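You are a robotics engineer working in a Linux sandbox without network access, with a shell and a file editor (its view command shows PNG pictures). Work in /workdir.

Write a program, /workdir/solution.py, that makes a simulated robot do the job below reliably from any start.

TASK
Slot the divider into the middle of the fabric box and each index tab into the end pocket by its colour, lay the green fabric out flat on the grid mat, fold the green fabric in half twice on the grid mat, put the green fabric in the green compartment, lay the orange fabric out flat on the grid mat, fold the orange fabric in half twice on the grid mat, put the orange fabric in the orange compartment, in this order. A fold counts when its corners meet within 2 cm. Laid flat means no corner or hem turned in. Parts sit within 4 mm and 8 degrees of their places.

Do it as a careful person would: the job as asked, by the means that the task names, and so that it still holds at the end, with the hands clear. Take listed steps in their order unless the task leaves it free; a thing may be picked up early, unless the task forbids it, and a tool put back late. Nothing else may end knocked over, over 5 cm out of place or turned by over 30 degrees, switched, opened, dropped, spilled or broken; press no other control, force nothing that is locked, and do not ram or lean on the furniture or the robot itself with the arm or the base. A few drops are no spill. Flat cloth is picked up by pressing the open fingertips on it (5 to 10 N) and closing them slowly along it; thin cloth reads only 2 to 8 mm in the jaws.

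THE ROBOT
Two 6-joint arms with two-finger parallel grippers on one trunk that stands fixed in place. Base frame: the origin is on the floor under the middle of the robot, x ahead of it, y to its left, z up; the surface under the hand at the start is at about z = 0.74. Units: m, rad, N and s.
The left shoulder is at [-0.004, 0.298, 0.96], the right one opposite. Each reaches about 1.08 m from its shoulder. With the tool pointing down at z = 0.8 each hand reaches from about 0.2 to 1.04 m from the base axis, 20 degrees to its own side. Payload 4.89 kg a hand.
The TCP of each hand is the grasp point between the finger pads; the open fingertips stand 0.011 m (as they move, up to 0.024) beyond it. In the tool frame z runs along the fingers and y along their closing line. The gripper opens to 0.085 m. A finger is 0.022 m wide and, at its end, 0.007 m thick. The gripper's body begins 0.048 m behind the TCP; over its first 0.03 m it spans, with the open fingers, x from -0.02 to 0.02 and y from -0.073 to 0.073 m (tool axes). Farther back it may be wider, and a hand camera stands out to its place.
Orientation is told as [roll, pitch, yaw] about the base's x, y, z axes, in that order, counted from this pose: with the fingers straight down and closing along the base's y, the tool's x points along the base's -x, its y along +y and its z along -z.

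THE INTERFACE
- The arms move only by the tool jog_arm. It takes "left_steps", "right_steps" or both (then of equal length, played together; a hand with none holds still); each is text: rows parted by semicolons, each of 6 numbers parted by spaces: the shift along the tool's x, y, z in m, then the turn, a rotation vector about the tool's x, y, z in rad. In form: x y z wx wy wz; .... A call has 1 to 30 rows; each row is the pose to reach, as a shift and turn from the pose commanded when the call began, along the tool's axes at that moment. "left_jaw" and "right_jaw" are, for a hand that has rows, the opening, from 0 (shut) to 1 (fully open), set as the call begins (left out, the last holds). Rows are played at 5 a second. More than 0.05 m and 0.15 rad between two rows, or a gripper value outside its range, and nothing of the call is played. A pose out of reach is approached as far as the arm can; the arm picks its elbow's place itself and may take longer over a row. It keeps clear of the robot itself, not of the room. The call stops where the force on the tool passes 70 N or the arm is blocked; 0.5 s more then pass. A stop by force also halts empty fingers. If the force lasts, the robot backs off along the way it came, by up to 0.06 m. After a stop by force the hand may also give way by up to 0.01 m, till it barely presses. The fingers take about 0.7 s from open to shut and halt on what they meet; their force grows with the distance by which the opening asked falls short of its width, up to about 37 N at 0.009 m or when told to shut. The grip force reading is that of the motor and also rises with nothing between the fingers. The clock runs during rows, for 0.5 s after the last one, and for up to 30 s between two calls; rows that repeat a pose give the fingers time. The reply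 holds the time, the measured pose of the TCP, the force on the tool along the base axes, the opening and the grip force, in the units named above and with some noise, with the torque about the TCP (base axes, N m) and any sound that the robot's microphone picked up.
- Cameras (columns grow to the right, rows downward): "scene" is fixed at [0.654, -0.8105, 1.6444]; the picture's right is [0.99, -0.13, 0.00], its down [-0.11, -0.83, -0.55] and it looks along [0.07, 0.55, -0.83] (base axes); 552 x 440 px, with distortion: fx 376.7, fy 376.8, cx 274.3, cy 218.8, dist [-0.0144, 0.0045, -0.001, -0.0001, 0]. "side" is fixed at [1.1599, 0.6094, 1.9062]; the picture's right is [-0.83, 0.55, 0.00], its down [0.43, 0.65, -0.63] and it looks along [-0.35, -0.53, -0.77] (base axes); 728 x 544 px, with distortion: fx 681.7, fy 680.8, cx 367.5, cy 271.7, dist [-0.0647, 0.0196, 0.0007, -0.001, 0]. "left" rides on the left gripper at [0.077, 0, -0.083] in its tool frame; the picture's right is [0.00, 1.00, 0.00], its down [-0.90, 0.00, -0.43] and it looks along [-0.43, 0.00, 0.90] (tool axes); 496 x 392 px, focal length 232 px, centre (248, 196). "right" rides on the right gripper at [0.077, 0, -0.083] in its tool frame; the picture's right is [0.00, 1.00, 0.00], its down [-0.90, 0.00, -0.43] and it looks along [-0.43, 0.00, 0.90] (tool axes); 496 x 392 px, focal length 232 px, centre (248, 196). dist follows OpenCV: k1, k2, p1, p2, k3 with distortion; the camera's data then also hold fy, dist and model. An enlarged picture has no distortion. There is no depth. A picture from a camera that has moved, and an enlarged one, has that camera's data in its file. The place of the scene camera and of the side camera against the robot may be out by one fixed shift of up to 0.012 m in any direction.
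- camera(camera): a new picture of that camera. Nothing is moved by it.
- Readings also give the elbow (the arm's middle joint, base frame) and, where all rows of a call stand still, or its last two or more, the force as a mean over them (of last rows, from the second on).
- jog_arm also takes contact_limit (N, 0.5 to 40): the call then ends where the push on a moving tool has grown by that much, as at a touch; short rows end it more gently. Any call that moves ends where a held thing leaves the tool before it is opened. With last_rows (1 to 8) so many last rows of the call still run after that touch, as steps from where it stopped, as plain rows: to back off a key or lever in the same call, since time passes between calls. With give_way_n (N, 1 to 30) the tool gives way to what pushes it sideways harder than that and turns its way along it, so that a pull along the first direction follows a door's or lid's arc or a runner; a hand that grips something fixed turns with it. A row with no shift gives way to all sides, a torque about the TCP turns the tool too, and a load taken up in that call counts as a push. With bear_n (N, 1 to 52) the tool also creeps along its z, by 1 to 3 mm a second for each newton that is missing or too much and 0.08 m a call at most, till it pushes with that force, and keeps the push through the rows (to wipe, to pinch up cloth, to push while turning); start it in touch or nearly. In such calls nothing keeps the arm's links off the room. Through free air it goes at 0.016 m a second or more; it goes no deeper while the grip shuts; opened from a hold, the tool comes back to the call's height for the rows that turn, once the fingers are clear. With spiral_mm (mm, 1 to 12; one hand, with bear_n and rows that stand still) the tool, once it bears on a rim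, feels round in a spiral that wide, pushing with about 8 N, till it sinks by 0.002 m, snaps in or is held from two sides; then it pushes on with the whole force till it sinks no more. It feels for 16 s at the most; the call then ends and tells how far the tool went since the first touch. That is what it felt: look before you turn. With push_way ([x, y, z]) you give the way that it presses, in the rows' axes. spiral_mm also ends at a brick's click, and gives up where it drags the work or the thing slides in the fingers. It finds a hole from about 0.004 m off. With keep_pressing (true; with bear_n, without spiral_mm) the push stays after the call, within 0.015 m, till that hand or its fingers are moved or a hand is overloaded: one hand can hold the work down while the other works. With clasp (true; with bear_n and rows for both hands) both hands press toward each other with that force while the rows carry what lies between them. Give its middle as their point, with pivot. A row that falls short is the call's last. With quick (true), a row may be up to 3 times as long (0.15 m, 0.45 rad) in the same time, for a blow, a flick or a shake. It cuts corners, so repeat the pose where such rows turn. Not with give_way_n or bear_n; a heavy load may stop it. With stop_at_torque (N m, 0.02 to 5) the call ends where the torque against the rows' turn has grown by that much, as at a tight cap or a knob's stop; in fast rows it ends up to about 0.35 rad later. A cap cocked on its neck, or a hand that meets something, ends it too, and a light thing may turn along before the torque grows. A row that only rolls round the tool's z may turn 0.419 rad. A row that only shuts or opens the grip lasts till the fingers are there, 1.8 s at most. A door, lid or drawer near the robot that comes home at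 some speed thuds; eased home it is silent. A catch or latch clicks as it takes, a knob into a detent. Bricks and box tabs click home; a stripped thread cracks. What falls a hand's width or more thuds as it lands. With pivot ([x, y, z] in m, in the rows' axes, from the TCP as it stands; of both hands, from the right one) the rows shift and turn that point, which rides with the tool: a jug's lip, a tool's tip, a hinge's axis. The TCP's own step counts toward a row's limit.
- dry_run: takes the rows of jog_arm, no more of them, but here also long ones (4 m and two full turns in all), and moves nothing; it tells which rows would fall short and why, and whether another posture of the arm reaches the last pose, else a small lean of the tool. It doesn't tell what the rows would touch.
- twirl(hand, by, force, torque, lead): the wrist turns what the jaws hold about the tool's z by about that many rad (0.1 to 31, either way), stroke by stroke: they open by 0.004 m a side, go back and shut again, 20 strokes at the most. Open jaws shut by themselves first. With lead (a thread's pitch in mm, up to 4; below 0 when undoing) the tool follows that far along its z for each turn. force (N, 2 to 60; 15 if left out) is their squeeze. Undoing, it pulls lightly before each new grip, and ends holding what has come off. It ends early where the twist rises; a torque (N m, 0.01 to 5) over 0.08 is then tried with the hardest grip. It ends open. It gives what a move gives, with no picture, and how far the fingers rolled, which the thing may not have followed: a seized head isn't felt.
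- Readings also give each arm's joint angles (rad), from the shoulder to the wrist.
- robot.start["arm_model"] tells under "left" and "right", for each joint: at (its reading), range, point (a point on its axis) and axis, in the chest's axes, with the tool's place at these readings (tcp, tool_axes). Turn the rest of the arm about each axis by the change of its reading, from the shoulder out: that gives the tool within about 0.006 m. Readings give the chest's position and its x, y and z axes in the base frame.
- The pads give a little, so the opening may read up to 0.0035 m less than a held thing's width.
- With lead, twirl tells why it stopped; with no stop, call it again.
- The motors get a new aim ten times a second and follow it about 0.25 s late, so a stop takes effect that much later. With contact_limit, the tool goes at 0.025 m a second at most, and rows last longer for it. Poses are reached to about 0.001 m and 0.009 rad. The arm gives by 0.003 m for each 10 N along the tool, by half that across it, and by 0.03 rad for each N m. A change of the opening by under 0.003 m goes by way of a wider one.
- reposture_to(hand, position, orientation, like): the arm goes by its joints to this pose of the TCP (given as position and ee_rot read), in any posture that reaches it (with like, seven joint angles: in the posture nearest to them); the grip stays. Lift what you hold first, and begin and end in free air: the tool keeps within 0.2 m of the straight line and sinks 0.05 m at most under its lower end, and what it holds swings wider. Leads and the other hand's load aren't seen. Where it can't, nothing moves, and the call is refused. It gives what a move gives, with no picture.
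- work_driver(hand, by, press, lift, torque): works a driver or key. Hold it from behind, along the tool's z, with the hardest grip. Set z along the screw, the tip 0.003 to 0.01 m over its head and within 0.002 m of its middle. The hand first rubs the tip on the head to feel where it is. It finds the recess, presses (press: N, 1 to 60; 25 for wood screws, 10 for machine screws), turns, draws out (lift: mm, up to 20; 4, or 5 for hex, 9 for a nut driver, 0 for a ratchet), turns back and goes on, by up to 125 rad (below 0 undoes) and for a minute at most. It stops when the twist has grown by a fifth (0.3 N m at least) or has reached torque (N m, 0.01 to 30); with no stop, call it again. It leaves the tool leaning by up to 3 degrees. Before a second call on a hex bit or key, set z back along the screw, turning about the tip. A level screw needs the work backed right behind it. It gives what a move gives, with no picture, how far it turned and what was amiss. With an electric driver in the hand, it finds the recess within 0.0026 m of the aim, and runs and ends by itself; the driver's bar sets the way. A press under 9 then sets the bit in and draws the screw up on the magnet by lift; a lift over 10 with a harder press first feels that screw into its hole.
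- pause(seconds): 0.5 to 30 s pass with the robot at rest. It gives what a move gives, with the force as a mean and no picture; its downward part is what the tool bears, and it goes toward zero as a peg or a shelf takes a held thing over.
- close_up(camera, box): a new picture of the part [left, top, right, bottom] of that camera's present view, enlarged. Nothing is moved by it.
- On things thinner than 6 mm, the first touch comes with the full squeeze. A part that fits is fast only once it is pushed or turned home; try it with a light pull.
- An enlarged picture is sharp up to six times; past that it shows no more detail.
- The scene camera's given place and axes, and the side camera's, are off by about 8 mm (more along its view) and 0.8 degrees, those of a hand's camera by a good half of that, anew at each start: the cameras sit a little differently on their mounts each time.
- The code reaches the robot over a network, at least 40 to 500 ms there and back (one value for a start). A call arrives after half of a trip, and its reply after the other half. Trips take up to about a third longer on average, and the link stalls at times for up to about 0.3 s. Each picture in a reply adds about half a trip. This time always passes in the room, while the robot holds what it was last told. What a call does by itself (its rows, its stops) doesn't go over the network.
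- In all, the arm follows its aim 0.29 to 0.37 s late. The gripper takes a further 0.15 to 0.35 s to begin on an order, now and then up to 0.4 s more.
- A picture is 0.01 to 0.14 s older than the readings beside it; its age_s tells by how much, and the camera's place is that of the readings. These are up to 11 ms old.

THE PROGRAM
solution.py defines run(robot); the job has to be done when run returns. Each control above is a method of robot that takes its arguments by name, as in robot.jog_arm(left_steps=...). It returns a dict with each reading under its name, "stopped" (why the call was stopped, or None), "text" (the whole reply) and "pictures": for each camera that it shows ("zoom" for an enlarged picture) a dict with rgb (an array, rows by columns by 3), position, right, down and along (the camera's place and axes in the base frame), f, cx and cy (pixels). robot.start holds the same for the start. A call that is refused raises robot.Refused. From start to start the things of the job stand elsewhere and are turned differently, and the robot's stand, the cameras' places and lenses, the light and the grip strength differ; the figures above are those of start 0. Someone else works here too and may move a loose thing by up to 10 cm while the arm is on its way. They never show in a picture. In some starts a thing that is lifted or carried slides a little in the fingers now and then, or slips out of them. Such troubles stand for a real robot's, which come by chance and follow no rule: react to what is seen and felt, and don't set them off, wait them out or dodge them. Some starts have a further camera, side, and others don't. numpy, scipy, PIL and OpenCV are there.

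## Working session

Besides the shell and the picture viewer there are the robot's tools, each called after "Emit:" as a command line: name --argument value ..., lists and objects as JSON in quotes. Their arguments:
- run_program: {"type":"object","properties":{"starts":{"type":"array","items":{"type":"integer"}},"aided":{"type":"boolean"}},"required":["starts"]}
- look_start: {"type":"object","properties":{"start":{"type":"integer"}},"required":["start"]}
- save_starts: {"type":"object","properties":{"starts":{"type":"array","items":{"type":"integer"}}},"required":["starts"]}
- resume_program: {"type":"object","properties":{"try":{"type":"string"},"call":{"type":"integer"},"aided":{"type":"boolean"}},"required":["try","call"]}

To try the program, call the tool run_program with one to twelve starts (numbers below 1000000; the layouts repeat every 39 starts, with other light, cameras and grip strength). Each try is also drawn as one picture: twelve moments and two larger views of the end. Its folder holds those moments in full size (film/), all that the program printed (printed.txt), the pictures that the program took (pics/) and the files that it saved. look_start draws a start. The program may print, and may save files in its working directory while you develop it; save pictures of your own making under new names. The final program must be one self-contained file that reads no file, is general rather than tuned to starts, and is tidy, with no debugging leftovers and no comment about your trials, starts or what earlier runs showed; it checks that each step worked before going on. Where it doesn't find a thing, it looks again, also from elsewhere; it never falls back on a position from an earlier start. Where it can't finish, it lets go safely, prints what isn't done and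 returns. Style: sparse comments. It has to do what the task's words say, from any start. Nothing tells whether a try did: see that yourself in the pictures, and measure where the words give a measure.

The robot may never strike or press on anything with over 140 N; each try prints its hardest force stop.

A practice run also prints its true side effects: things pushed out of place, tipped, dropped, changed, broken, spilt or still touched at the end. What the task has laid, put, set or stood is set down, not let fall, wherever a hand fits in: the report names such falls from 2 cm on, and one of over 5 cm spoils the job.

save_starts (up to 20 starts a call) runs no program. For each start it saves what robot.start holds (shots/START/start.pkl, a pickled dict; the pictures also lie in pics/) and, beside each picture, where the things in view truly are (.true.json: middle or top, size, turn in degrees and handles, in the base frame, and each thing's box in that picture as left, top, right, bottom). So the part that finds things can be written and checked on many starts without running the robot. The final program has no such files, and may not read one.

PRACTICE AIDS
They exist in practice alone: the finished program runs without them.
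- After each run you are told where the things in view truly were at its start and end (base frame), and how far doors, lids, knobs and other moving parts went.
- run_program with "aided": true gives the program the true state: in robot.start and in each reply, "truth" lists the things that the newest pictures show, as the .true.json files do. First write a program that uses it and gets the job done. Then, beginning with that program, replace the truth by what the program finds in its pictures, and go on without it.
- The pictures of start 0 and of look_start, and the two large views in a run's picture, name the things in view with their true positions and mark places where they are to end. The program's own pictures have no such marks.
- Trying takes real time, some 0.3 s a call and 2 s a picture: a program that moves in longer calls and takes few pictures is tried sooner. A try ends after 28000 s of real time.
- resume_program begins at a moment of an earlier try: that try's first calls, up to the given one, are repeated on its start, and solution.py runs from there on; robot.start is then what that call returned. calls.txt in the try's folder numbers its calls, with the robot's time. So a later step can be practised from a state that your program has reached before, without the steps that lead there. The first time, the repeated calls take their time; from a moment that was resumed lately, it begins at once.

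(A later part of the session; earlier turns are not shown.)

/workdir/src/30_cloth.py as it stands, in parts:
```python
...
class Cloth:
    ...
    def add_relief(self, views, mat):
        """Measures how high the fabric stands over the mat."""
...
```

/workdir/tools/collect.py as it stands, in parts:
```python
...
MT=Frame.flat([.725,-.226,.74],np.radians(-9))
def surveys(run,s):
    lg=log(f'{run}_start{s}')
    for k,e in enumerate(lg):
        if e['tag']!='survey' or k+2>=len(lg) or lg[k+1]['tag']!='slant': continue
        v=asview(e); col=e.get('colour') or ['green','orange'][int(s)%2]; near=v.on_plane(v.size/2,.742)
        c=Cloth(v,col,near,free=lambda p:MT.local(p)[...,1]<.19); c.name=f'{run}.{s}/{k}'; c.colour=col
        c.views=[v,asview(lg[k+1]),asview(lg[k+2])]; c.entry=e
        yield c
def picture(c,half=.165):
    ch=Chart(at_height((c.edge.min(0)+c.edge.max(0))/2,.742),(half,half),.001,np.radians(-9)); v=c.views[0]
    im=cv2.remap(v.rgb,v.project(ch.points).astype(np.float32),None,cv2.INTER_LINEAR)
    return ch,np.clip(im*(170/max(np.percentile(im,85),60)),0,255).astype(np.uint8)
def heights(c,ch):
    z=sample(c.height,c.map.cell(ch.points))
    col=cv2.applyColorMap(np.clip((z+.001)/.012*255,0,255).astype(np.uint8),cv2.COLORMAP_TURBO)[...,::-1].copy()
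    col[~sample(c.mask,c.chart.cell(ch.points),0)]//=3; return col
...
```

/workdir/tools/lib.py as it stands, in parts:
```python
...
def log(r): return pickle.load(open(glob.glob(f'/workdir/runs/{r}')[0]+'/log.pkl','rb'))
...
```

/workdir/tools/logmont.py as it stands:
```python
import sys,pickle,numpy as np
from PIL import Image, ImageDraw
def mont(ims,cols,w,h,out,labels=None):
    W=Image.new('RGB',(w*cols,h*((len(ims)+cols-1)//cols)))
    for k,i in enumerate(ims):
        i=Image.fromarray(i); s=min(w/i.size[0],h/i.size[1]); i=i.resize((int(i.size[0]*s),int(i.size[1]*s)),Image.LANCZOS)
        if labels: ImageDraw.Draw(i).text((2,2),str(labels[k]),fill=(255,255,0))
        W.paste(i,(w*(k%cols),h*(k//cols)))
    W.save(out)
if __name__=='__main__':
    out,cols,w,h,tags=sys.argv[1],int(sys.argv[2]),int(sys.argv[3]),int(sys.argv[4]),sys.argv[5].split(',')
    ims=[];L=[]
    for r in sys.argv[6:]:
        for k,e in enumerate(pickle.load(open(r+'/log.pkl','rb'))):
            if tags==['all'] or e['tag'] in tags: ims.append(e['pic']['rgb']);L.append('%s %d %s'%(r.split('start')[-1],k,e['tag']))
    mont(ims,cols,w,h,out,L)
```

```bash
cd /workdir && cat src/10_vision.py; cat src/dev.py; cat mk.sh; cat tools/seq2.py tools/lib.py tools/collect.py
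```

```text
# ---------------------------------------------------------------- pictures

class View:
    """A picture with its camera's place; R's columns are the picture's right, down and along."""

    def __init__(self, picture, white=None):
        self.rgb = picture['rgb']
        self.p = np.array(picture['position'], float)
        self.R = Rotation.from_matrix(np.column_stack([picture[k] for k in ('right', 'down', 'along')])).as_matrix()
        self.f = np.array([picture['f'], picture.get('fy') or picture['f']], float)
        self.centre = np.array([picture['cx'], picture['cy']], float) - 0.5
        self.dist = np.zeros(5) if picture.get('dist') is None else np.array(picture['dist'], float)
        self.size = np.array(self.rgb.shape[1::-1])
        self.white = np.ones(3) if white is None else white

    def project(self, points):
        d = (np.asarray(points, float) - self.p) @ self.R
        xy = d[..., :2] / np.maximum(d[..., 2:], 1e-3)
        if self.dist.any():
            r2 = np.minimum((xy ** 2).sum(-1, keepdims=True), 1.5)
            xy = xy * (1 + self.dist[0] * r2 + self.dist[1] * r2 ** 2)
        return xy * self.f + self.centre

    def rays(self, pixels):
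        xy = (np.asarray(pixels, float) - self.centre) / self.f
        r2 = (xy ** 2).sum(-1, keepdims=True)
        xy = xy / (1 + self.dist[0] * r2 + self.dist[1] * r2 ** 2)
        d = np.concatenate([xy, np.ones_like(r2)], -1) @ self.R.T
        return d / np.linalg.norm(d, axis=-1, keepdims=True)

    def on_plane(self, pixels, z):
        d = self.rays(pixels)
        return self.p + d * (z - self.p[2]) / np.minimum(d[..., 2:], -1e-3)

    def inside(self, pixels, margin=0):
        return ((pixels >= margin) & (pixels <= self.size - 1 - margin)).all(-1)

    def scale(self, point):
        """Pixels per metre at a point."""
        return self.f[0] / max((point - self.p) @ self.R[:, 2], 0.02)

    def tones(self, blur=0.8):
        """Log ratios red/green and blue/green after white balance, and the brightness."""
        rgb = cv2.GaussianBlur(self.rgb.astype(np.float32), (0, 0), blur) / self.white.astype(np.float32)
        log = np.log(rgb + 4)
        return log[..., 0] - log[..., 1], log[..., 2] - log[..., 1], rgb.mean(-1)


def sample(image, pixels, order=1):
    return ndimage.map_coordinates(image, [pixels[..., 1], pixels[..., 0]], order=order, mode='nearest')


def disc(radius):
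    return cv2.getStructuringElement(cv2.MORPH_ELLIPSE, (2 * max(int(round(radius)), 1) + 1,) * 2)


def morph(mask, operation, radius):
    return cv2.morphologyEx(mask.astype(np.uint8), operation, disc(radius)) > 0


def blobs(mask, least=1):
    """The connected patches of a mask, largest first."""
    n, labels, stats, _ = cv2.connectedComponentsWithStats(mask.astype(np.uint8))
    order = 1 + np.argsort(-stats[1:, cv2.CC_STAT_AREA])
    return [labels == i for i in order[:12] if stats[i, cv2.CC_STAT_AREA] >= least]


def outline(mask):
    contours = cv2.findContours(mask.astype(np.uint8), cv2.RETR_EXTERNAL, cv2.CHAIN_APPROX_NONE)[0]
    return max(contours, key=len)[:, 0].astype(float)


class Chart:
    """A level map of part of the table, with its first axis along the columns."""

    def __init__(self, centre, half, step, angle=0.0):
        self.step, self.axes = step, np.array([heading(angle), heading(angle + np.pi / 2)])
        self.origin = centre - np.asarray(half) @ self.axes
        columns, rows = (int(2 * h / step) + 1 for h in half)
        self.points = self.place(np.stack(np.meshgrid(np.arange(columns), np.arange(rows)), -1))

    def place(self, cells):
        return self.origin + np.asarray(cells, float) * self.step @ self.axes

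    def cell(self, points):
        return (points - self.origin) @ self.axes.T / self.step

    def draw(self, view, image):
        """The image as it lies on the map; zero where the view does not reach."""
        pixels = view.project(self.points).astype(np.float32)
        return cv2.remap(image.astype(np.float32), pixels, None, cv2.INTER_LINEAR)


def relief(views, chart, heights):
    """The height over each cell of a chart at which the views agree best, and how much they still differ there."""
    size = chart.points.shape[1::-1]
    cells = np.float32([[0, 0], [size[0], 0], size, [0, size[1]]])
    inks, costs = [], []
    for view in views:
        mm = view.scale(chart.points.mean((0, 1))) / 1000
        ink = np.log(view.rgb[..., ::2].astype(np.float32) + 8)
        ink = cv2.GaussianBlur(ink, (0, 0), 0.7 * mm) - cv2.GaussianBlur(ink, (0, 0), 3 * mm)
        inks.append(ink / np.sqrt(cv2.GaussianBlur((ink ** 2).sum(-1), (0, 0), 4 * mm) + 0.0004)[..., None])
    for z in heights:
        maps = [cv2.getPerspectiveTransform(cells, np.float32(view.project(chart.place(cells) + z * UP))) for view in views]
        laid = [cv2.warpPerspective(ink, M, size, flags=cv2.INTER_LINEAR | cv2.WARP_INVERSE_MAP) for ink, M in zip(inks, maps)]
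        spread = sum((a - b) ** 2 for a, b in itertools.combinations(laid, 2)) / len(laid) ** 2
        costs.append(cv2.GaussianBlur(spread[..., 0] + spread[..., 1], (0, 0), 0.0035 / chart.step))
    costs = np.array(costs)
    best = np.clip((costs + np.float32(np.abs(heights))[:, None, None]).argmin(0), 1, len(heights) - 2)
    below, cost, above = (np.take_along_axis(costs, best[None] + k, 0)[0] for k in (-1, 0, 1))
    shift = np.clip(0.5 * (below - above) / np.maximum(below - 2 * cost + above, 1e-6), -1, 1)
    return heights[best] + shift * (heights[1] - heights[0]), cost


def find_edges(view, image, points, tangents, reach, signs=None):
    """Searches across projected edges for the steepest step; gives pixels, normals and steepness."""
    pixels = view.project(points)
    along = view.project(points + 1e-4 * tangents) - pixels
    along /= np.maximum(np.linalg.norm(along, axis=1, keepdims=True), 1e-9)
    normals = along[:, ::-1] * [1, -1]
    if signs is not None:
        normals *= np.sign(((view.project(points + 1e-4 * signs) - pixels) * normals).sum(1, keepdims=True) + 1e-12)
    offsets = np.arange(-np.ceil(reach) - 2, np.ceil(reach) + 2.1, 0.5)
    lines = pixels[:, None] + offsets[:, None] * normals[:, None]
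    layers = image.reshape(image.shape[:2] + (-1,)).transpose(2, 0, 1)
    profile = np.array([sum(sample(layer, lines + k * along[:, None]) for k in (-2, 0, 2)) / 3 for layer in layers])
    slope = ndimage.gaussian_filter1d(profile, 2.0, axis=2, order=1, mode='nearest') * 2
    slope = np.linalg.norm(slope, axis=0) if signs is None else slope[0]
    best = 3 + (slope * (1 - 0.3 * (offsets / offsets[-1]) ** 2))[:, 3:-3].argmax(1)
    before, peak, after = (slope[np.arange(len(best)), best + k] for k in (-1, 0, 1))
    shift = np.clip(0.5 * (before - after) / np.minimum(before - 2 * peak + after, -1e-9), -1, 1)
    found = pixels + (offsets[best] + 0.5 * shift)[:, None] * normals
    usable = view.inside(lines[:, 0], 2) & view.inside(lines[:, -1], 2) & (np.abs(shift) < 1)
    return found, normals, np.where(usable, peak, 0.0)


def rectangle(half_u, half_v, spacing):
    """Points round a rectangle, with the directions along and out of its sides."""
    points, tangents, normals = [], [], []
    for out, reach, span in (([1, 0, 0], half_u, half_v), ([0, 1, 0], half_v, half_u)):
        for out in (np.array(out, float), -np.array(out, float)):
            along = np.cross(UP, out)
            for s in np.arange(-span + spacing, span - spacing / 2, spacing):
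                points.append(out * reach + along * s)
                tangents.append(along)
                normals.append(out)
    return np.array(points), np.array(tangents), np.array(normals)


class Frame:
    """Where a thing is and how it is turned."""

    def __init__(self, p, R):
        self.p, self.R = np.array(p, float), np.array(R, float)

    @classmethod
    def flat(cls, p, angle):
        return cls(p, turn(angle * UP))

    def place(self, local):
        return self.p + np.asarray(local, float) @ self.R.T

    def local(self, points):
        return (np.asarray(points, float) - self.p) @ self.R

    def nudged(self, change):
        """Shifted and turned along its own axes."""
        return Frame(self.place(change[:3]), self.R @ turn(change[3:]))

    def holding(self, inner):
        return Frame(self.place(inner.p), self.R @ inner.R)

    def relative(self, other):
        return Frame(self.local(other.p), self.R.T @ other.R)

    def inverse(self):
        return Frame(-self.p @ self.R, self.R.T)


# ---------------------------------------------------------------- cameras and the mat

MAT = np.array([0.32, 0.35])
TABLE_GUESS = 0.74


def mat_blue(view):
    red, blue, bright = view.tones()
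    return (blue - red > 0.25) & (blue > 0.08) & (bright > 35)


def spot_mat(views):
    """The grid mat's rough place, from the view that shows most of it."""
    chart = Chart(np.array([0.8, 0.0, TABLE_GUESS]), (0.55, 1.0), 0.004)
    best = (0.6, None)
    for view in views:
        for blob in blobs(morph(chart.draw(view, mat_blue(view)) > 0.5, cv2.MORPH_OPEN, 2), 2000):
            corners = chart.place(cv2.boxPoints(cv2.minAreaRect(outline(blob).astype(np.float32))))
            sides = sorted([corners[1] - corners[0], corners[2] - corners[1]], key=norm)
            misfit = np.abs([norm(s) for s in sides] / MAT - 1).max()
            score = min(blob.sum() * chart.step ** 2 / MAT.prod(), 1) - 5 * misfit
            if score > best[0]:
                best = (score, Frame.flat(corners.mean(0), wrap(bearing(sides[0]), np.pi)))
    return best[1]


def table_white(view, mat):
    """A camera's colour cast, from the bare table just outside the mat."""
    pixels = view.project(mat.place(rectangle(*(MAT / 2 + 0.015), 0.005)[0]))
    pixels = pixels[view.inside(pixels, 2)].astype(int)
    rgb = cv2.blur(view.rgb, (3, 3))[pixels[:, 1], pixels[:, 0]] + 1.0
    tone = np.log(rgb / rgb[:, 1:2])
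    pale = (np.abs(tone - [0.07, 0, -0.03]).max(1) < 0.25) & (rgb[:, 1] > 60) & (rgb.max(1) < 252)
    return np.exp(np.median(tone[pale], axis=0)) if pale.sum() > 10 else None


def calibrate(shots, mat):
    """Fits the mat's place and each hand camera's seat to the mat's edges in several views."""
    points, tangents, normals = rectangle(*(MAT / 2), 0.008)
    hands = sorted({hand for hand, _ in shots})
    given = [Frame(view.p, view.R) for _, view in shots]
    spread = np.r_[[0.05, 0.05, 0.002], 0.2, np.tile([0.006] * 3 + [0.012] * 3, len(hands))]

    def seat(x):
        seats = {hand: x[4 + 6 * i:10 + 6 * i] for i, hand in enumerate(hands)}
        for (hand, view), frame in zip(shots, given):
            moved = frame.nudged(seats[hand])
            view.p, view.R = moved.p, moved.R
        return mat.nudged(np.r_[x[:3], 0, 0, x[3]]), seats

    def misses(x):
        placed = seat(x)[0].place(points)
        return [((view.project(placed[keep]) - found) * across).sum(1) for (_, view), (keep, found, across) in zip(shots, edges)]

    x = np.zeros(len(spread))
    tones = [(view.tones(), np.sqrt(view.rgb[..., 0].astype(np.float32))) for _, view in shots]
    for reach in (24, 12, 6, 3, 2):
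        now, edges = seat(x)[0], []
        for (_, view), ((red, blue, bright), image) in zip(shots, tones):
            found, across, steep = find_edges(view, image, now.place(points), tangents @ now.R.T, reach, normals @ now.R.T)
            inner, outer = found - 6 * across, found + 5 * across
            keep = (steep > 0.1) & (sample(blue - red, inner) > 0.2) & (np.abs(sample(blue - red, outer)) < 0.15)
            edges.append((keep, found[keep], across[keep]))
        x = least_squares(lambda x: np.r_[np.concatenate(misses(x)), 0.7 * x / spread], x, x_scale=spread,
                          loss='soft_l1', f_scale=reach / 5, max_nfev=12).x
    fits = {hand: np.concatenate([m for m, (h, _) in zip(misses(x), shots) if h == hand]) for hand in hands}
    if any(len(m) < 150 or np.median(np.abs(m)) > 0.8 for m in fits.values()):
        raise Trouble('the hand cameras do not agree on the mat')
    return seat(x)


class Eyes:
    """Takes pictures and corrects them for colour cast and for the hand cameras' seats."""

    def __init__(self, body):
        self.body = body
        self.first = {name: View(picture) for name, picture in body.now['pictures'].items()}
        self.fixed = [name for name in self.first if name not in HANDS]
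        self.white = {}
        self.seats = {hand: np.zeros(6) for hand in HANDS}
        self.mounts = {hand: Frame(*body.pose(hand)).relative(self.first[hand]) for hand in HANDS}

    def expected(self, camera, pose=None):
        """The view as the camera would give it, for aiming."""
        view = View.__new__(View)
        view.__dict__.update(self.first[camera].__dict__)
        if camera in HANDS:
            frame = Frame(*(pose or self.body.pose(camera))).holding(self.mounts[camera]).nudged(self.seats[camera])
            view.p, view.R = frame.p, frame.R
        return view

    def look(self, camera, points=None, margin=0.02):
        """A new picture, enlarged to what lies round the given points."""
        view = self.expected(camera)
        box = None
        if points is not None:
            pixels, pad = view.project(points), margin * view.scale(np.mean(points, axis=0))
            low, high = pixels.min(0) - pad, pixels.max(0) + pad
            size = np.minimum(np.maximum(high - low, view.size / 6), view.size)
            corner = np.clip((low + high - size) / 2, 0, view.size - size)
            box = [int(v) for v in np.r_[corner, corner + size]] if (size < 0.9 * view.size).all() else None
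        robot = self.body.robot
        reply = robot.camera(camera=camera) if box is None else robot.close_up(camera=camera, box=box)
        view = View(next(iter(reply['pictures'].values())), self.white.get(camera))
        if camera in HANDS:
            view.tool = Frame(view.p, view.R).holding(self.mounts[camera].inverse())
            frame = Frame(view.p, view.R).nudged(self.seats[camera])
            view.p, view.R = frame.p, frame.R
        return view

    def aimed(self, hand, target, direction, distance, closing):
        """The tool's pose at which its camera sees a target from a distance, clear of the fingers."""
        R = tool_frame(direction, closing) @ turn([0.0, 0.2, 0.0])
        return target - unit(direction) * distance - R @ self.mounts[hand].p, R


import os, pickle, time, sys, traceback
START=int(os.getcwd().split('start')[-1].split('_')[0]) if 'start' in os.getcwd() else 0
np.set_printoptions(precision=4,suppress=True,linewidth=200)
LOG=[]; T0=time.time(); BODY=[]
def note(*a):
    with open('notes.txt','a') as f: print('[%d %.0f %.0f]'%(BODY[0].robot._n if BODY else 0,BODY[0].now['time'] if BODY else 0,time.time()-T0),*a,file=f)
_look=Eyes.look
def look(self,camera,points=None,margin=0.02,tag=''):
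    v=_look(self,camera,points,margin)
    d=dict(v.__dict__)
    if 'tool' in d: d['tool']=(v.tool.p,v.tool.R)
    LOG.append(dict(tag=tag or sys._getframe(1).f_code.co_name,cam=camera,view=d,colour=getattr(sys._getframe(1).f_locals.get('self'),'colour',None),pic=dict(rgb=v.rgb),read={k:x for k,x in self.body.now.items() if k not in('pictures','text')}))
    v.index=len(LOG)-1
    return v
Eyes.look=look
def savelog(): pickle.dump(LOG,open('log.pkl','wb'))
def thing(tr,name):
    for t in tr or []:
        if t['name']==name: return t
def show(b,h,tag=''):
    r=b.now; note(tag,h,r[h+'_position'],r[h+'_ee_rot'],'F',r[h+'_wrist_force'],'w',r[h+'_gripper_width'],r[h+'_gripper_force'],r['stopped'])
cd /workdir; cat src/[0-9]*.py src/dev.py src/dev2.py ${1:-body.py} > solution.py; python3 -m pyflakes solution.py 2>/dev/null | grep -i undefined; python3 -m py_compile solution.py
from lib import *
# seq2.py run size out mode starts...   mode: p = pictures, h = with heights, s = with sheets
run,size,out,mode=sys.argv[1],int(sys.argv[2]),sys.argv[3],sys.argv[4]
MT=Frame.flat([.725,-.226,.74],np.radians(-9))
ims=[];L=[]; n=1920//size
for s in sys.argv[5:]:
    lg=log(f'{run}_start{s}'); row=[]; hs=[]
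    for k,e in enumerate(lg):
        if e['tag']=='sheet' and 's' in mode: row.append((e['pic']['rgb'],'')); hs.append((np.zeros((9,9,3),np.uint8),''))
        if e['tag']!='survey' or k+2>=len(lg) or lg[k+1]['tag']!='slant': continue
        v=asview(e); col=e.get('colour') or ['green','orange'][int(s)%2]; near=v.on_plane(v.size/2,.742)
        if 'f' in mode and norm(near-MT.p)>.15: continue
        c=Cloth(v,col,near,free=lambda p:MT.local(p)[...,1]<.19)
        ch=Chart(at_height((c.edge.min(0)+c.edge.max(0))/2,.742),(.165,.175),.001,np.radians(-9))
        im=cv2.remap(v.rgb,v.project(ch.points).astype(np.float32),None,cv2.INTER_LINEAR)
        im=np.clip(im*(170/max(np.percentile(im,85),60)),0,255).astype(np.uint8)
        for p,d in e.get('grips',[]):
            w=np.cross(UP,d)*.011
            for sg in(1,-1): cv2.line(im,*(tuple(int(x) for x in ch.cell(p+sg*d*.02+t*w)) for t in(1,-1)),(255,0,255),3)
        for a,b,d,inw in e.get('strokes',[]):
            P=lambda p:tuple(int(x) for x in ch.cell(p)); cl=(255,0,0) if inw else (255,255,0)
            cv2.arrowedLine(im,P(b),P(d),cl,1); cv2.circle(im,P(a),3,cl,-1)
        row.append((im[::-1],'%s/%d %.0fs %.3f'%(s,k,e['read']['time'],c.area)))
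        if 'h' in mode:
            c.add_relief([v,asview(lg[k+1]),asview(lg[k+2])],MT); z=sample(c.height,c.map.cell(ch.points))
            col=cv2.applyColorMap(np.clip((z+.001)/.012*255,0,255).astype(np.uint8),cv2.COLORMAP_TURBO)[...,::-1].copy()
            col[~sample(c.mask,c.chart.cell(ch.points),0)]//=3; hs.append((col[::-1],''))
    for r in (row,hs)[:1+('h' in mode)]:
        r+=[(np.zeros((9,9,3),np.uint8),'')]*(-len(r)%n); ims+=[x[0] for x in r]; L+=[x[1] for x in r]
mont(ims,n,size,int(size*1.06),out,L)
import glob,sys,pickle,os
sys.path.insert(0,'/workdir/tools')
from logmont import mont
for f in sorted(glob.glob('/workdir/src/[0-9]*.py')): exec(compile(open(f).read(),f,'exec'))
np.set_printoptions(precision=4,suppress=True,linewidth=200)
def start(s): return pickle.load(open(f'/workdir/shots/{s}/start.pkl','rb'))
def log(r): return pickle.load(open(glob.glob(f'/workdir/runs/{r}')[0]+'/log.pkl','rb'))
def asview(e):
    v=View.__new__(View); v.__dict__.update(e['view'])
    if 'tool' in e['view']: v.tool=Frame(*e['view']['tool'])
    return v
def draw_mask(v,m,c=(255,255,0)):
    im=v.rgb.copy() if isinstance(v,View) else v
    cv2.drawContours(im,cv2.findContours(m.astype(np.uint8),cv2.RETR_LIST,cv2.CHAIN_APPROX_NONE)[0],-1,c,1); return im
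MATF=Frame.flat([.725,-.226,.742],np.radians(-9))
def draw_cloth(v,c,crop=True):
    px=v.project(c.chart.points).astype(np.float32); im=cv2.remap(v.rgb,px,None,cv2.INTER_LINEAR)
    for p,h in zip(c.chart.cell(c.edge),c.hem): cv2.circle(im,tuple(int(round(x)) for x in p),0,(255,255,0) if h else (255,0,255),-1)
    for k in c.corners:
        a,b=(tuple(int(x) for x in c.chart.cell(q)) for q in (k.tip,k.tip+0.03*k.inward)); cv2.line(im,a,b,(255,0,0),2)
    for h in c.hems():
        idx=(h.corner.index+h.sense*np.arange(15,int(h.length*1000),6))%len(c.edge)
        for i in idx:
            p,a,n=c.spot(i); cv2.circle(im,tuple(int(x) for x in c.chart.cell(p+n*(0.008 if h.sense>0 else 0.012))),1,(0,255,255) if h.end else (255,255,255),-1)
        a,b=(tuple(int(x) for x in c.chart.cell(q)) for q in (h.corner.tip,h.corner.tip+0.02*h.corner.side(h.sense))); cv2.line(im,a,b,(0,0,255) if h.sense>0 else (0,0,0),2)
    im=im[::-1].copy()
    for k in c.corners:
        x,y=c.chart.cell(k.tip+0.04*k.inward); cv2.putText(im,'%.2f/%d'%(k.merit,k.missing*1000),(int(x)-30,im.shape[0]-int(y)),0,0.45,(255,255,255),2); cv2.putText(im,'%.2f/%d'%(k.merit,k.missing*1000),(int(x)-30,im.shape[0]-int(y)),0,0.45,(0,0,0),1)
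    if crop:
        x,y=c.chart.cell(c.middle); y=im.shape[0]-y; r=190
        im=cv2.getRectSubPix(im,(2*r,2*r),(float(x),float(y)))
    return im
def colour_of(v):
    ch=Chart(MATF.p,(.13,.13),.003); return max(('green','orange'),key=lambda c:ch.draw(v,dyed(v,c)).sum())
from lib import *
# collect.py run... : caches every survey as a Cloth in /tmp/cl_RUN.pkl
MT=Frame.flat([.725,-.226,.74],np.radians(-9))
def surveys(run,s):
    lg=log(f'{run}_start{s}')
    for k,e in enumerate(lg):
        if e['tag']!='survey' or k+2>=len(lg) or lg[k+1]['tag']!='slant': continue
        v=asview(e); col=e.get('colour') or ['green','orange'][int(s)%2]; near=v.on_plane(v.size/2,.742)
        c=Cloth(v,col,near,free=lambda p:MT.local(p)[...,1]<.19); c.name=f'{run}.{s}/{k}'; c.colour=col
        c.views=[v,asview(lg[k+1]),asview(lg[k+2])]; c.entry=e
        yield c
def picture(c,half=.165):
    ch=Chart(at_height((c.edge.min(0)+c.edge.max(0))/2,.742),(half,half),.001,np.radians(-9)); v=c.views[0]
    im=cv2.remap(v.rgb,v.project(ch.points).astype(np.float32),None,cv2.INTER_LINEAR)
    return ch,np.clip(im*(170/max(np.percentile(im,85),60)),0,255).astype(np.uint8)
def heights(c,ch):
    z=sample(c.height,c.map.cell(ch.points))
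    col=cv2.applyColorMap(np.clip((z+.001)/.012*255,0,255).astype(np.uint8),cv2.COLORMAP_TURBO)[...,::-1].copy()
    col[~sample(c.mask,c.chart.cell(ch.points),0)]//=3; return col
if __name__=='__main__':
    ims=[];L=[]
    cs=[c for s in range(12) for c in surveys('013',s) if c.area>.0485]
    print(len(cs))
    for c in cs[:15]:
        c.add_relief(c.views,MT); ch,im=picture(c); ims+=[im[::-1],heights(c,ch)[::-1]]; L+=['%s %.3f'%(c.name,c.area),'']
    mont(ims,6,310,310,'view/a.png',L)
```

View /workdir/start0/pics/000_side.png

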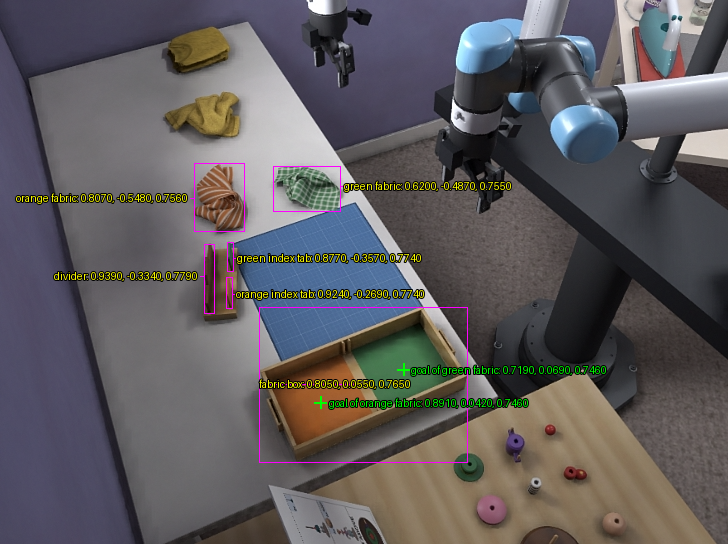

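```bash
cd /workdir && ls runs/017_start1/film runs/017_start3/film runs/017_start0/film runs/017_start6/film; cd tools && python3 seq2.py 017 240 ../view/a.png pf 0 1 3 6 7 11 2>&1 | tail -3
```

```text
runs/017_start0/film:
00_0s.png
01_19s.png
02_48s.png
03_67s.png
04_94s.png
05_118s.png
06_153s.png
07_183s.png
08_219s.png
09_260s.png
10_313s.png
11_371s.png

runs/017_start1/film:
00_0s.png
01_18s.png
02_41s.png
03_63s.png
04_83s.png
05_111s.png
06_134s.png
07_174s.png
08_208s.png
09_245s.png
10_307s.png
11_359s.png

runs/017_start3/film:
00_0s.png
01_18s.png
02_42s.png
03_65s.png
04_86s.png
05_115s.png
06_137s.png
07_180s.png
08_215s.png
09_253s.png
10_315s.png
11_365s.png

runs/017_start6/film:
00_0s.png
01_18s.png
02_42s.png
03_60s.png
04_83s.png
05_105s.png
06_137s.png
07_169s.png
08_206s.png
09_248s.png
10_320s.png
11_362s.png
```

View /workdir/view/a.png

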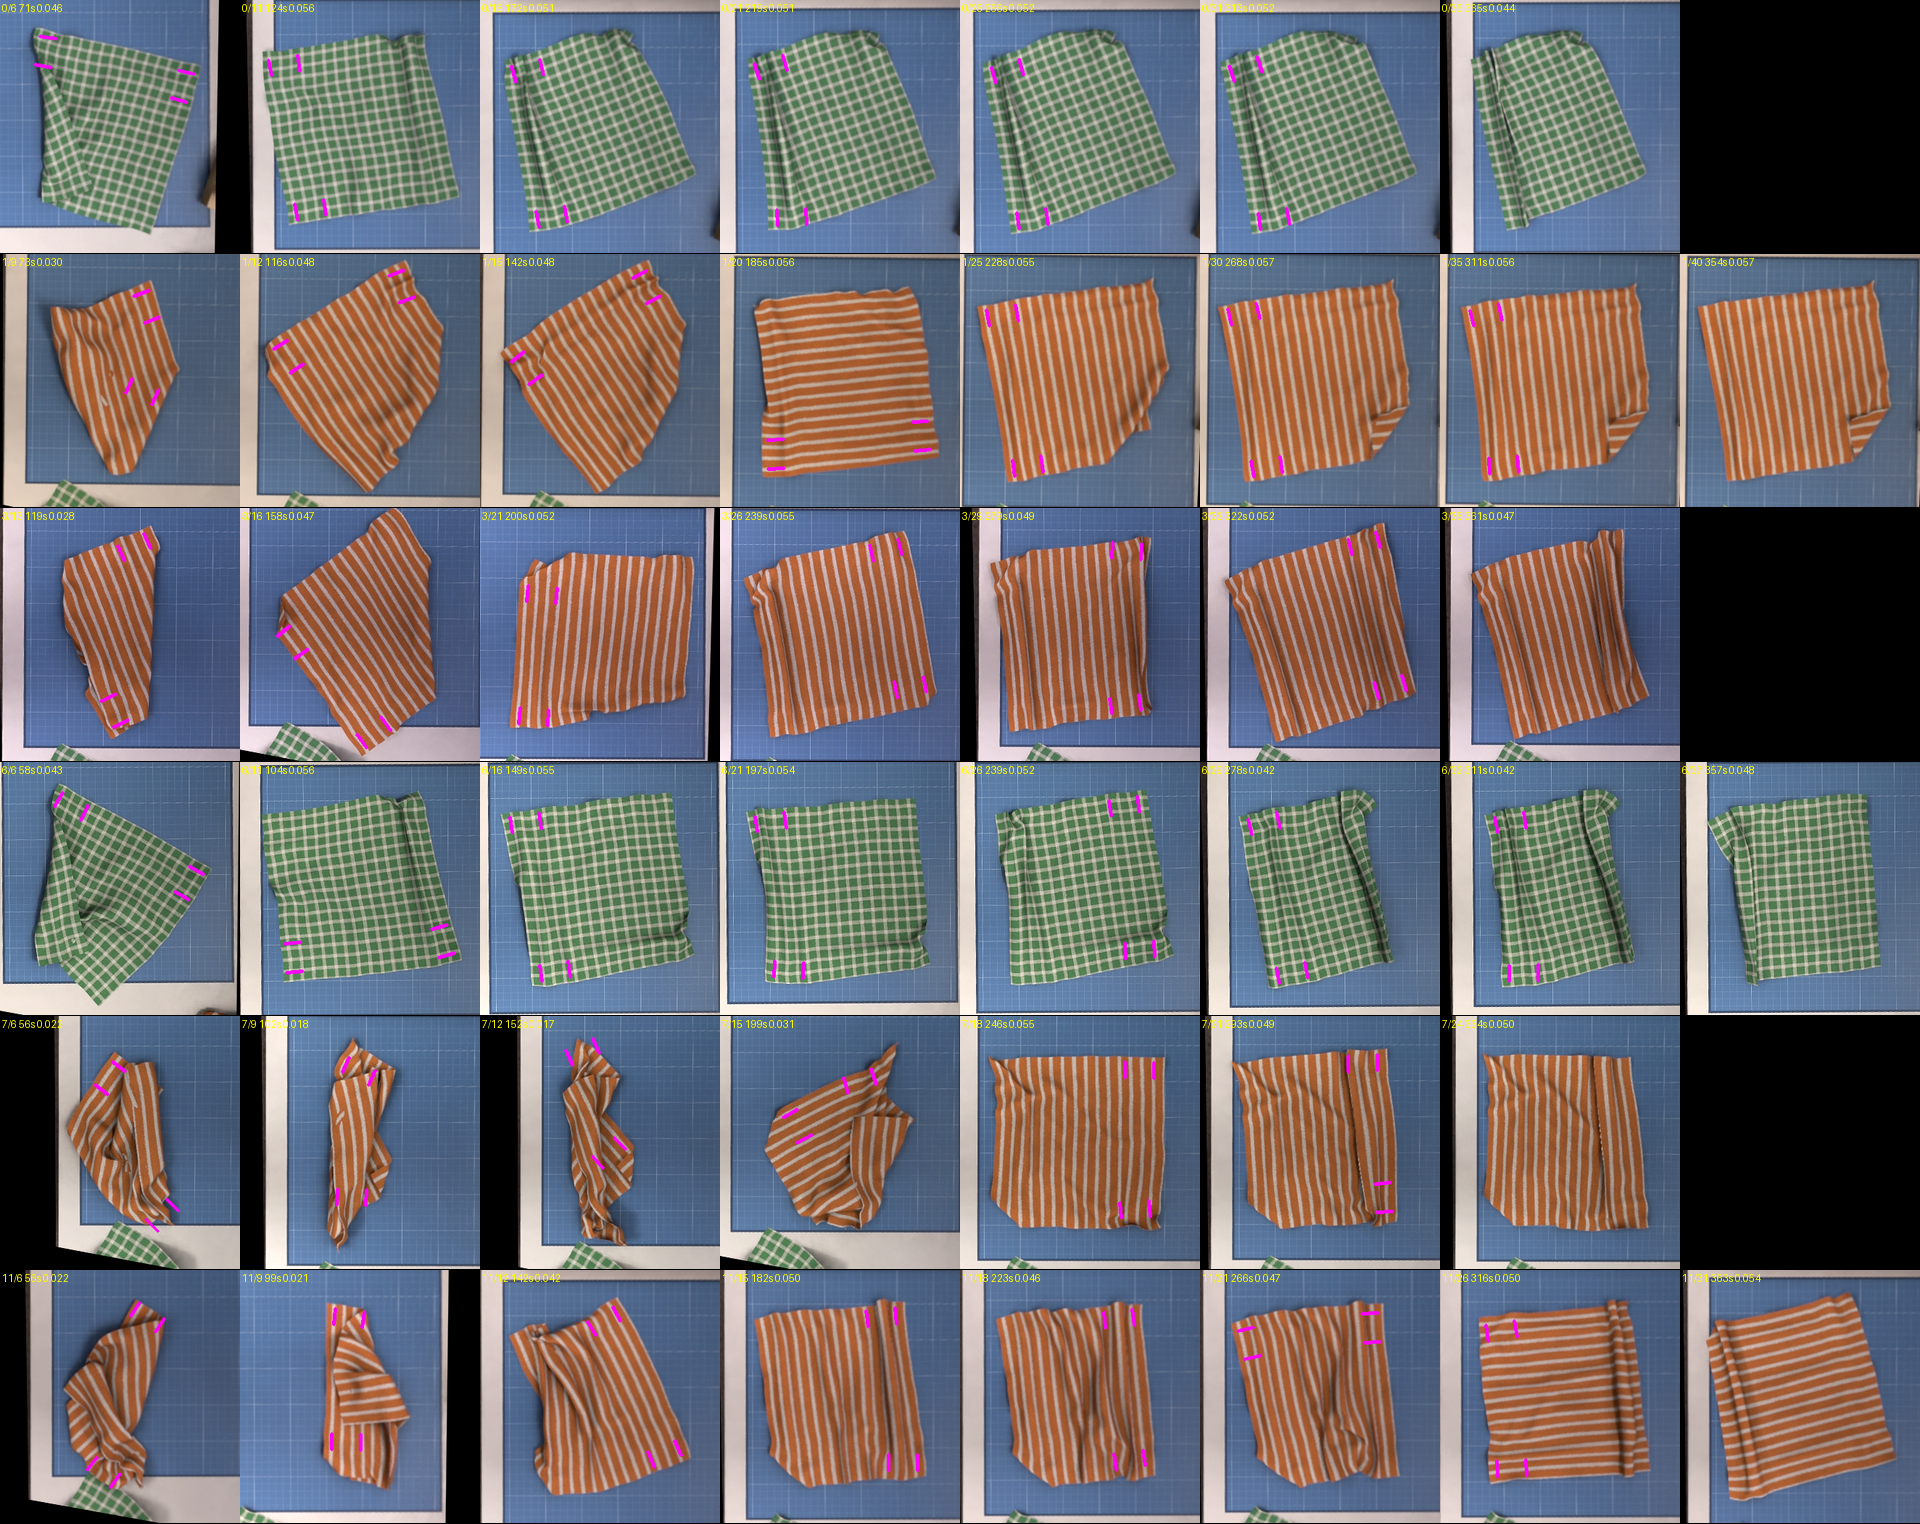

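```bash
cd /workdir && python3 -c "
import sys; sys.path.insert(0,'tools')
from logmont import mont
import cv2,glob
fs=['runs/017_start1/film/08_208s.png','runs/017_start1/film/09_245s.png','runs/017_start1/film/10_307s.png','runs/017_start3/film/09_253s.png','runs/017_start3/film/10_315s.png','runs/017_start0/film/09_260s.png']
mont([cv2.imread(f)[...,::-1] for f in fs],3,640,400,'view/a.png',fs)
"; cat runs/017_start1/notes.txt | cut -c1-220 | tail -42
```

```text
[101 188 646] pair 2.95/2.95 n1 hem -1.0 t0.2 [-0.1 -0.1]C0.97 [ 0.1  -0.07]C1.01
[105 202 674] closed 1.6 1.6
[106 203 679] pinched [('left', 0.0016, 37.8), ('right', 0.0016, 37.8)]
[108 209 711] taut 0.194 0.017 1.5
[111 216 754] taut 0.195 0.009 1.3
[114 223 779] draw 0.05
[123 232 797] cloth 0.0547 ['[-0.14  0.1 ] 0.96 0', '[-0.1  -0.14] 0.95 1', '[0.1  0.14] 0.92 0', '[ 0.1  -0.06] 0.43 2']
[123 232 797] misfit [25.  3. 31. 14.] 
[123 232 798] pair 3.02/3.02 n1 hem -1.0 t0.0 [-0.11  0.09]C1.03 [-0.07 -0.12]C0.99
[127 244 822] closed 1.5 1.5
[128 245 827] pinched [('left', 0.0015, 38.0), ('right', 0.0015, 38.0)]
[130 251 857] taut 0.218 0.026 1.4
[133 257 897] taut 0.221 0.001 3.5
[136 264 931] draw 0.05
[145 273 953] cloth 0.0565 ['[-0.15  0.1 ] 0.96 0', '[0.09 0.14] 0.93 0', '[-0.1  -0.14] 0.93 1']
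[145 273 953] misfit [18. -0. 37.  9.] 
[145 273 955] pair 2.99/2.99 n1 hem -1.0 t0.0 [-0.11  0.09]C0.98 [-0.08 -0.12]C0.99
[149 285 983] closed 1.8 1.6
[150 286 989] pinched [('left', 0.0018, 37.8), ('right', 0.0016, 37.3)]
[152 291 1015] taut 0.221 0.022 2.5
[155 298 1049] taut 0.222 0.004 2.0
[158 304 1076] draw 0.05
[167 314 1095] cloth 0.0561 ['[-0.14  0.1 ] 0.94 0', '[0.1  0.13] 0.93 0', '[-0.11 -0.14] 0.90 2']
[167 314 1095] misfit [18. -2. 36. 11.] 
[167 314 1097] pair 2.96/2.96 n1 hem -1.0 t0.0 [-0.11  0.09]C1.02 [-0.08 -0.12]C0.95
[171 329 1135] closed 1.8 2.1
[172 330 1140] pinched [('left', 0.0018, 38.0), ('right', 0.0021, 7.2)]
[174 336 1163] taut 0.215 0.023 0.9
[177 343 1197] taut 0.217 0.003 1.7
[180 349 1224] draw 0.05
[189 359 1242] cloth 0.0567 ['[-0.15  0.1 ] 0.96 1', '[-0.1  -0.13] 0.96 1', '[0.1  0.14] 0.95 0']
[189 359 1242] misfit [19. -1. 38.  9.] 
[189 359 1242] Traceback (most recent call last):
  File "solution.py", line 1284, in run
    try: chain(robot)
         ~~~~~^^^^^^^
  File "solution.py", line 1276, in chain
    cloth=f.spread(f.survey(cell.find_heap(col)))
  File "solution.py", line 1109, in spread
    raise Trouble('the %s fabric does not lie flat' % self.colour)
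<run_path>.Trouble: the orange fabric does not lie flat
```

View /workdir/view/a.png

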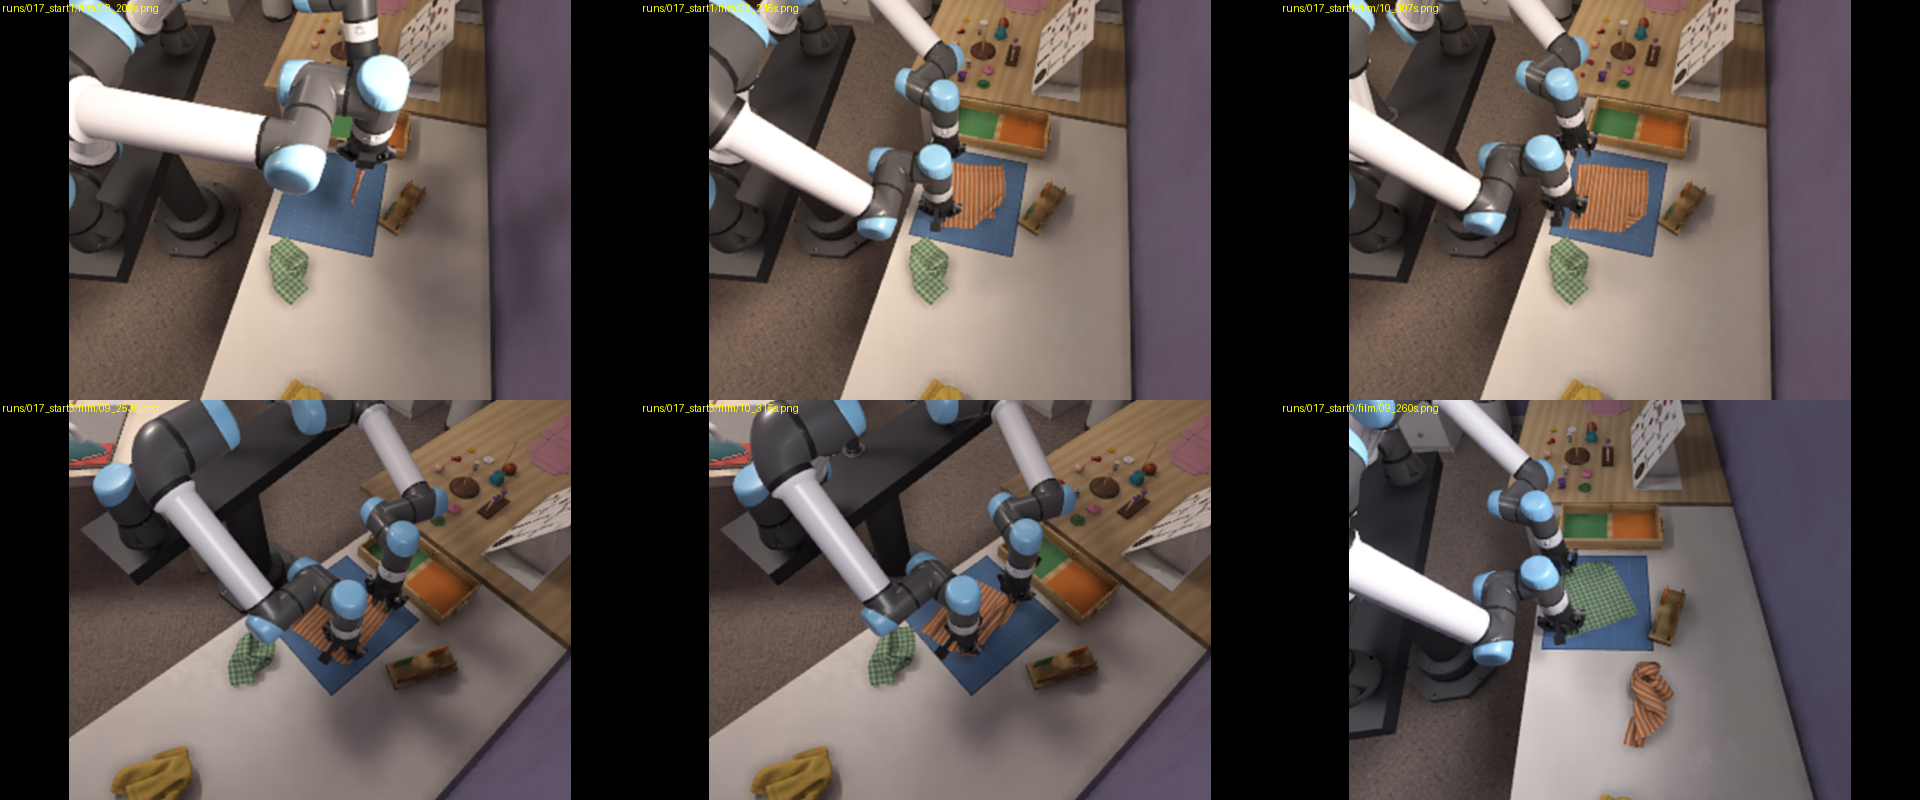

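```bash
cd /workdir && for f in old_fabric11.py old_fabric12.py old_fabric13.py old_fabric15.py old_fabric16.py; do echo "=== $f"; python3 - <<EOF
import re
s=open('$f').read()
for name in ('land','release','open_pressing','smooth','put_down'):
    m=re.search(r'    def %s\(.*?(?=\n    def )'%name,s,re.S)
    if m: print(m.group(0))
EOF
done | cut -c1-200; python3 - <<'EOF'
import sys; sys.path.insert(0,'/workdir/tools')
from lib import *
for s in (0,1,6):
    for e in log('017_start%d'%s):
        if e['tag']=='drawn': r=e['read']; print(s,e['cam'],r[e['cam']+'_wrist_force'],r[e['cam']+'_gripper_width'],r[e['cam']+'_position'][2],end=' | ')
    print()
EOF
```

```text
=== old_fabric11.py
=== old_fabric12.py
=== old_fabric13.py
=== old_fabric15.py
=== old_fabric16.py
    def land(self, way, draw):
        """Sets the held edge down so that it points ahead, then draws the pleats out by its very rim."""
        body = self.body
        body.sweep({hand: [(body.pose(hand)[0] - way * BACK - 0.033 * UP, body.pose(hand)[1])] for hand in self.held}, 0.1)
        self.open_pressing(PLEAT)
        rims, routes = {}, {}
        for hand, grip in self.held.items():
            outward = -grip.side * level(body.pose(hand)[1][:, 1])
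            rims[hand] = at_height(self.tip(hand), grip.table) + outward * (PLEAT / 2 + 0.008)
            grip.inward, grip.shut = -outward, True
            routes[hand] = [grip.pose(rims[hand] + way * s + 0.003 * UP, grip.inward) for s in (0.0, draw)]
        if all(None not in route for route in routes.values()):
            body.sweep({hand: [raised(body.pose(hand), 0.03), raised(route[0], 0.03)] for hand, route in routes.items()}, 0.15)
            body.play({hand: [raised(route[0], z) for z in (0.03, 0.03, 0.03, 0.015, 0.0)] for hand, route in routes.items()}, dict.fromkeys(routes, 0.0))
            self.peek('rim')
            legs = {hand: body.leg(hand, *route) for hand, route in routes.items()}
            body.play({hand: [leg(s) for s in np.r_[0, 0, np.linspace(0, 1, 9)]] for hand, leg in legs.items()}, bear_n=SMOOTH)
            self.peek('drawn')
        else:
            note('no draw')
        self.let_go(0.01, 0)

    def open_pressing(self, opening):
        self.body.stay(self.held, 3, bear_n=8)
        self.body.stay(self.held, 5, opening, bear_n=8)

0 left [-0.5, 0.0, 3.5] 0.0389 0.7638 | 0 right [-1.5, -0.6, 3.4] 0.0385 0.7662 | 0 left [0.9, 0.5, 3.9] 0.0388 0.7624 | 0 right [0.0, -1.2, 2.4] 0.0389 0.762 | 0 left [0.9, 0.3, 2.0] 0.0397 0.7624 | 0 right [-0.6, -0.6, 2.8] 0.039 0.7615 | 0 left [0.6, -0.4, 1.9] 0.0395 0.7625 | 0 right [1.0, 0.7, 3.3] 0.0388 0.7617 | 0 left [0.0, 0.9, 2.9] 0.0396 0.7619 | 0 right [0.5, -0.2, 4.1] 0.0392 0.7617 | 0 left [0.6, 0.4, 2.0] 0.0397 0.7634 | 0 right [0.9, 0.5, 2.3] 0.0388 0.7619 | 
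1 left [0.9, 0.0, 2.1] 0.0391 0.7621 | 1 right [0.7, -0.2, 2.8] 0.0391 0.7619 | 1 left [1.3, 0.2, 2.4] 0.0389 0.763 | 1 right [1.0, -0.5, 2.2] 0.0386 0.763 | 1 left [0.6, -0.1, 2.9] 0.0387 0.762 | 1 right [-0.2, 1.0, 2.7] 0.0384 0.7621 | 1 left [0.7, -0.4, 3.5] 0.0388 0.7617 | 1 right [0.0, -0.9, 2.5] 0.039 0.7622 | 1 left [1.0, -0.1, 2.1] 0.0386 0.762 | 1 right [0.8, 0.6, 3.2] 0.0394 0.761 | 
6 left [-3.0, -1.5, 6.0] 0.0396 0.7611 | 6 right [-1.2, 0.8, 10.0] 0.039 0.761 | 6 left [1.7, -0.3, 8.4] 0.039 0.7625 | 6 right [1.5, 0.7, 8.5] 0.0391 0.7624 | 6 left [1.9, -0.7, 8.8] 0.0393 0.7605 | 6 right [2.3, 0.1, 8.7] 0.0393 0.7608 | 6 left [3.2, 0.8, 10.0] 0.0391 0.7609 | 6 right [1.3, -0.7, 7.1] 0.039 0.7608 | 6 left [1.8, 0.4, 7.8] 0.0396 0.7607 | 6 right [2.2, 0.1, 7.5] 0.0392 0.7609 | 
```

```bash
cd /workdir && for f in old_fabric11.py old_fabric12.py old_fabric13.py old_fabric14.py old_fabric15.py; do echo "=== $f"; grep -n "bear_n\|^[A-Z_]* = " $f | cut -c1-190; done; python3 - <<EOF
import re
s=open('/workdir/old_fabric15.py').read()
for name in ('lay_out',):
    m=re.search(r'    def %s\(.*?(?=\n    def )'%name,s,re.S)
    if m: print(m.group(0))
EOF
```

```text
=== old_fabric11.py
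5:FINGERTIP = 0.0245
6:PLEAT = 0.034
7:DEPTH = 0.032
8:MARGIN = 0.016
9:EDGE = 0.01
10:HOLDING = 0.0007
94:        body.stay(grips, 4, bear_n=force)
95:        body.stay(grips, 5, 0.0, bear_n=force)
122:        body.stay(self.held, 3, bear_n=force)
123:        body.stay(self.held, 5, opening, bear_n=force)
128:        body.play(paths, bear_n=force)
=== old_fabric12.py
5:FINGERTIP = 0.0245
6:PLEAT = 0.034
7:DEPTH = 0.032
8:MARGIN = 0.016
9:EDGE = 0.01
10:HOLDING = 0.0007
11:LANE = -0.045
12:LAYS = [(np.array([-0.015, 0.025]), 0.0), (np.array([-0.03, 0.025]), 0.15), (np.array([-0.04, 0.0]), 0.5)]
118:        body.stay(grips, 4, bear_n=7)
119:        body.stay(grips, 5, 0.0, bear_n=7)
152:        body.stay(self.held, 3, bear_n=force)
153:        body.stay(self.held, 5, opening, bear_n=force)
158:        body.play(paths, bear_n=force)
=== old_fabric13.py
5:FINGERTIP = 0.0245
6:PLEAT = 0.034
7:HOLDING = 0.0007
140:        body.stay(grips, 4, bear_n=7)
141:        body.stay(grips, 5, 0.0, bear_n=7)
165:        body.stay(self.held, 3, bear_n=force)
166:        body.stay(self.held, 5, opening, bear_n=force)
171:        body.play(paths, bear_n=force)
=== old_fabric14.py
5:FINGERTIP = 0.0245
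6:PLEAT = 0.034
7:HOLDING = 0.0007
8:DRAW = 0.05
9:SMOOTH = 6
10:WIPE = 4
11:STROKES = 5
146:        body.stay(grips, 4, bear_n=7)
147:        body.stay(grips, 5, 0.0, bear_n=7)
171:        body.stay(self.held, 3, bear_n=force)
172:        body.stay(self.held, 5, opening, bear_n=force)
178:        body.play(paths, bear_n=force)
316:            body.stay(grips, 3, bear_n=WIPE)
317:            body.play({hand: [(body.pose(hand)[0] - unit(stroke) * s, body.pose(hand)[1]) for s in np.linspace(0.005, 0.045, 8)] for hand in grips}, bear_n=WIPE)
319:            body.stay([holder], 3, bear_n=2 * WIPE + 6, keep_pressing=True)
323:            stopped = body.play({wiper: [leg(s) for s in shares]}, bear_n=WIPE)
=== old_fabric15.py
5:FINGERTIP = 0.0245
6:PLEAT = 0.034
7:HOLDING = 0.0007
8:DRAW = 0.05
9:SMOOTH = 6
10:WIPE = 4
11:STROKES = 5
147:        body.stay(grips, 4, bear_n=7)
148:        body.stay(grips, 5, 0.0, bear_n=7)
172:        body.stay(self.held, 3, bear_n=force)
174:        body.stay(self.held, 5, opening, bear_n=force)
181:        body.play(paths, bear_n=force)
    def lay_out(self, grips, course):
        """Hangs the fabric from both hands, taut, and lays it down."""
        self.pinch(grips)
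        course.span -= 0.008
        self.carry(course.rising(0.3), ease=True)
        course.span = self.tauten(0.35 - course.span)
        self.carry(course.sinking()[:1], ease=True)
        self.carry(course.sinking()[1:-1], 0.12)
        self.peek('over')
        self.carry(course.sinking()[-1:], 0.12)
        self.smooth_out(course.lead * course.end.R[:, 0])
```

```bash
cd /workdir/tools && python3 - <<'EOF'
from collect import *
ims=[];L=[]
for s,ks in ((1,(25,30)),(6,(16,21)),(3,(26,29)),(0,(16,21)),(7,(18,)),(11,(15,))):
    for c in surveys('017',s):
        if int(c.name.split('/')[1]) in ks:
            c.add_relief(c.views,MT); ch,im=picture(c,.15); ims+=[im[::-1],heights(c,ch)[::-1]]; L+=[c.name,'']
mont(ims[:16],4,480,480,'../view/a.png',L[:16])
EOF
```

```text
(no output)
```

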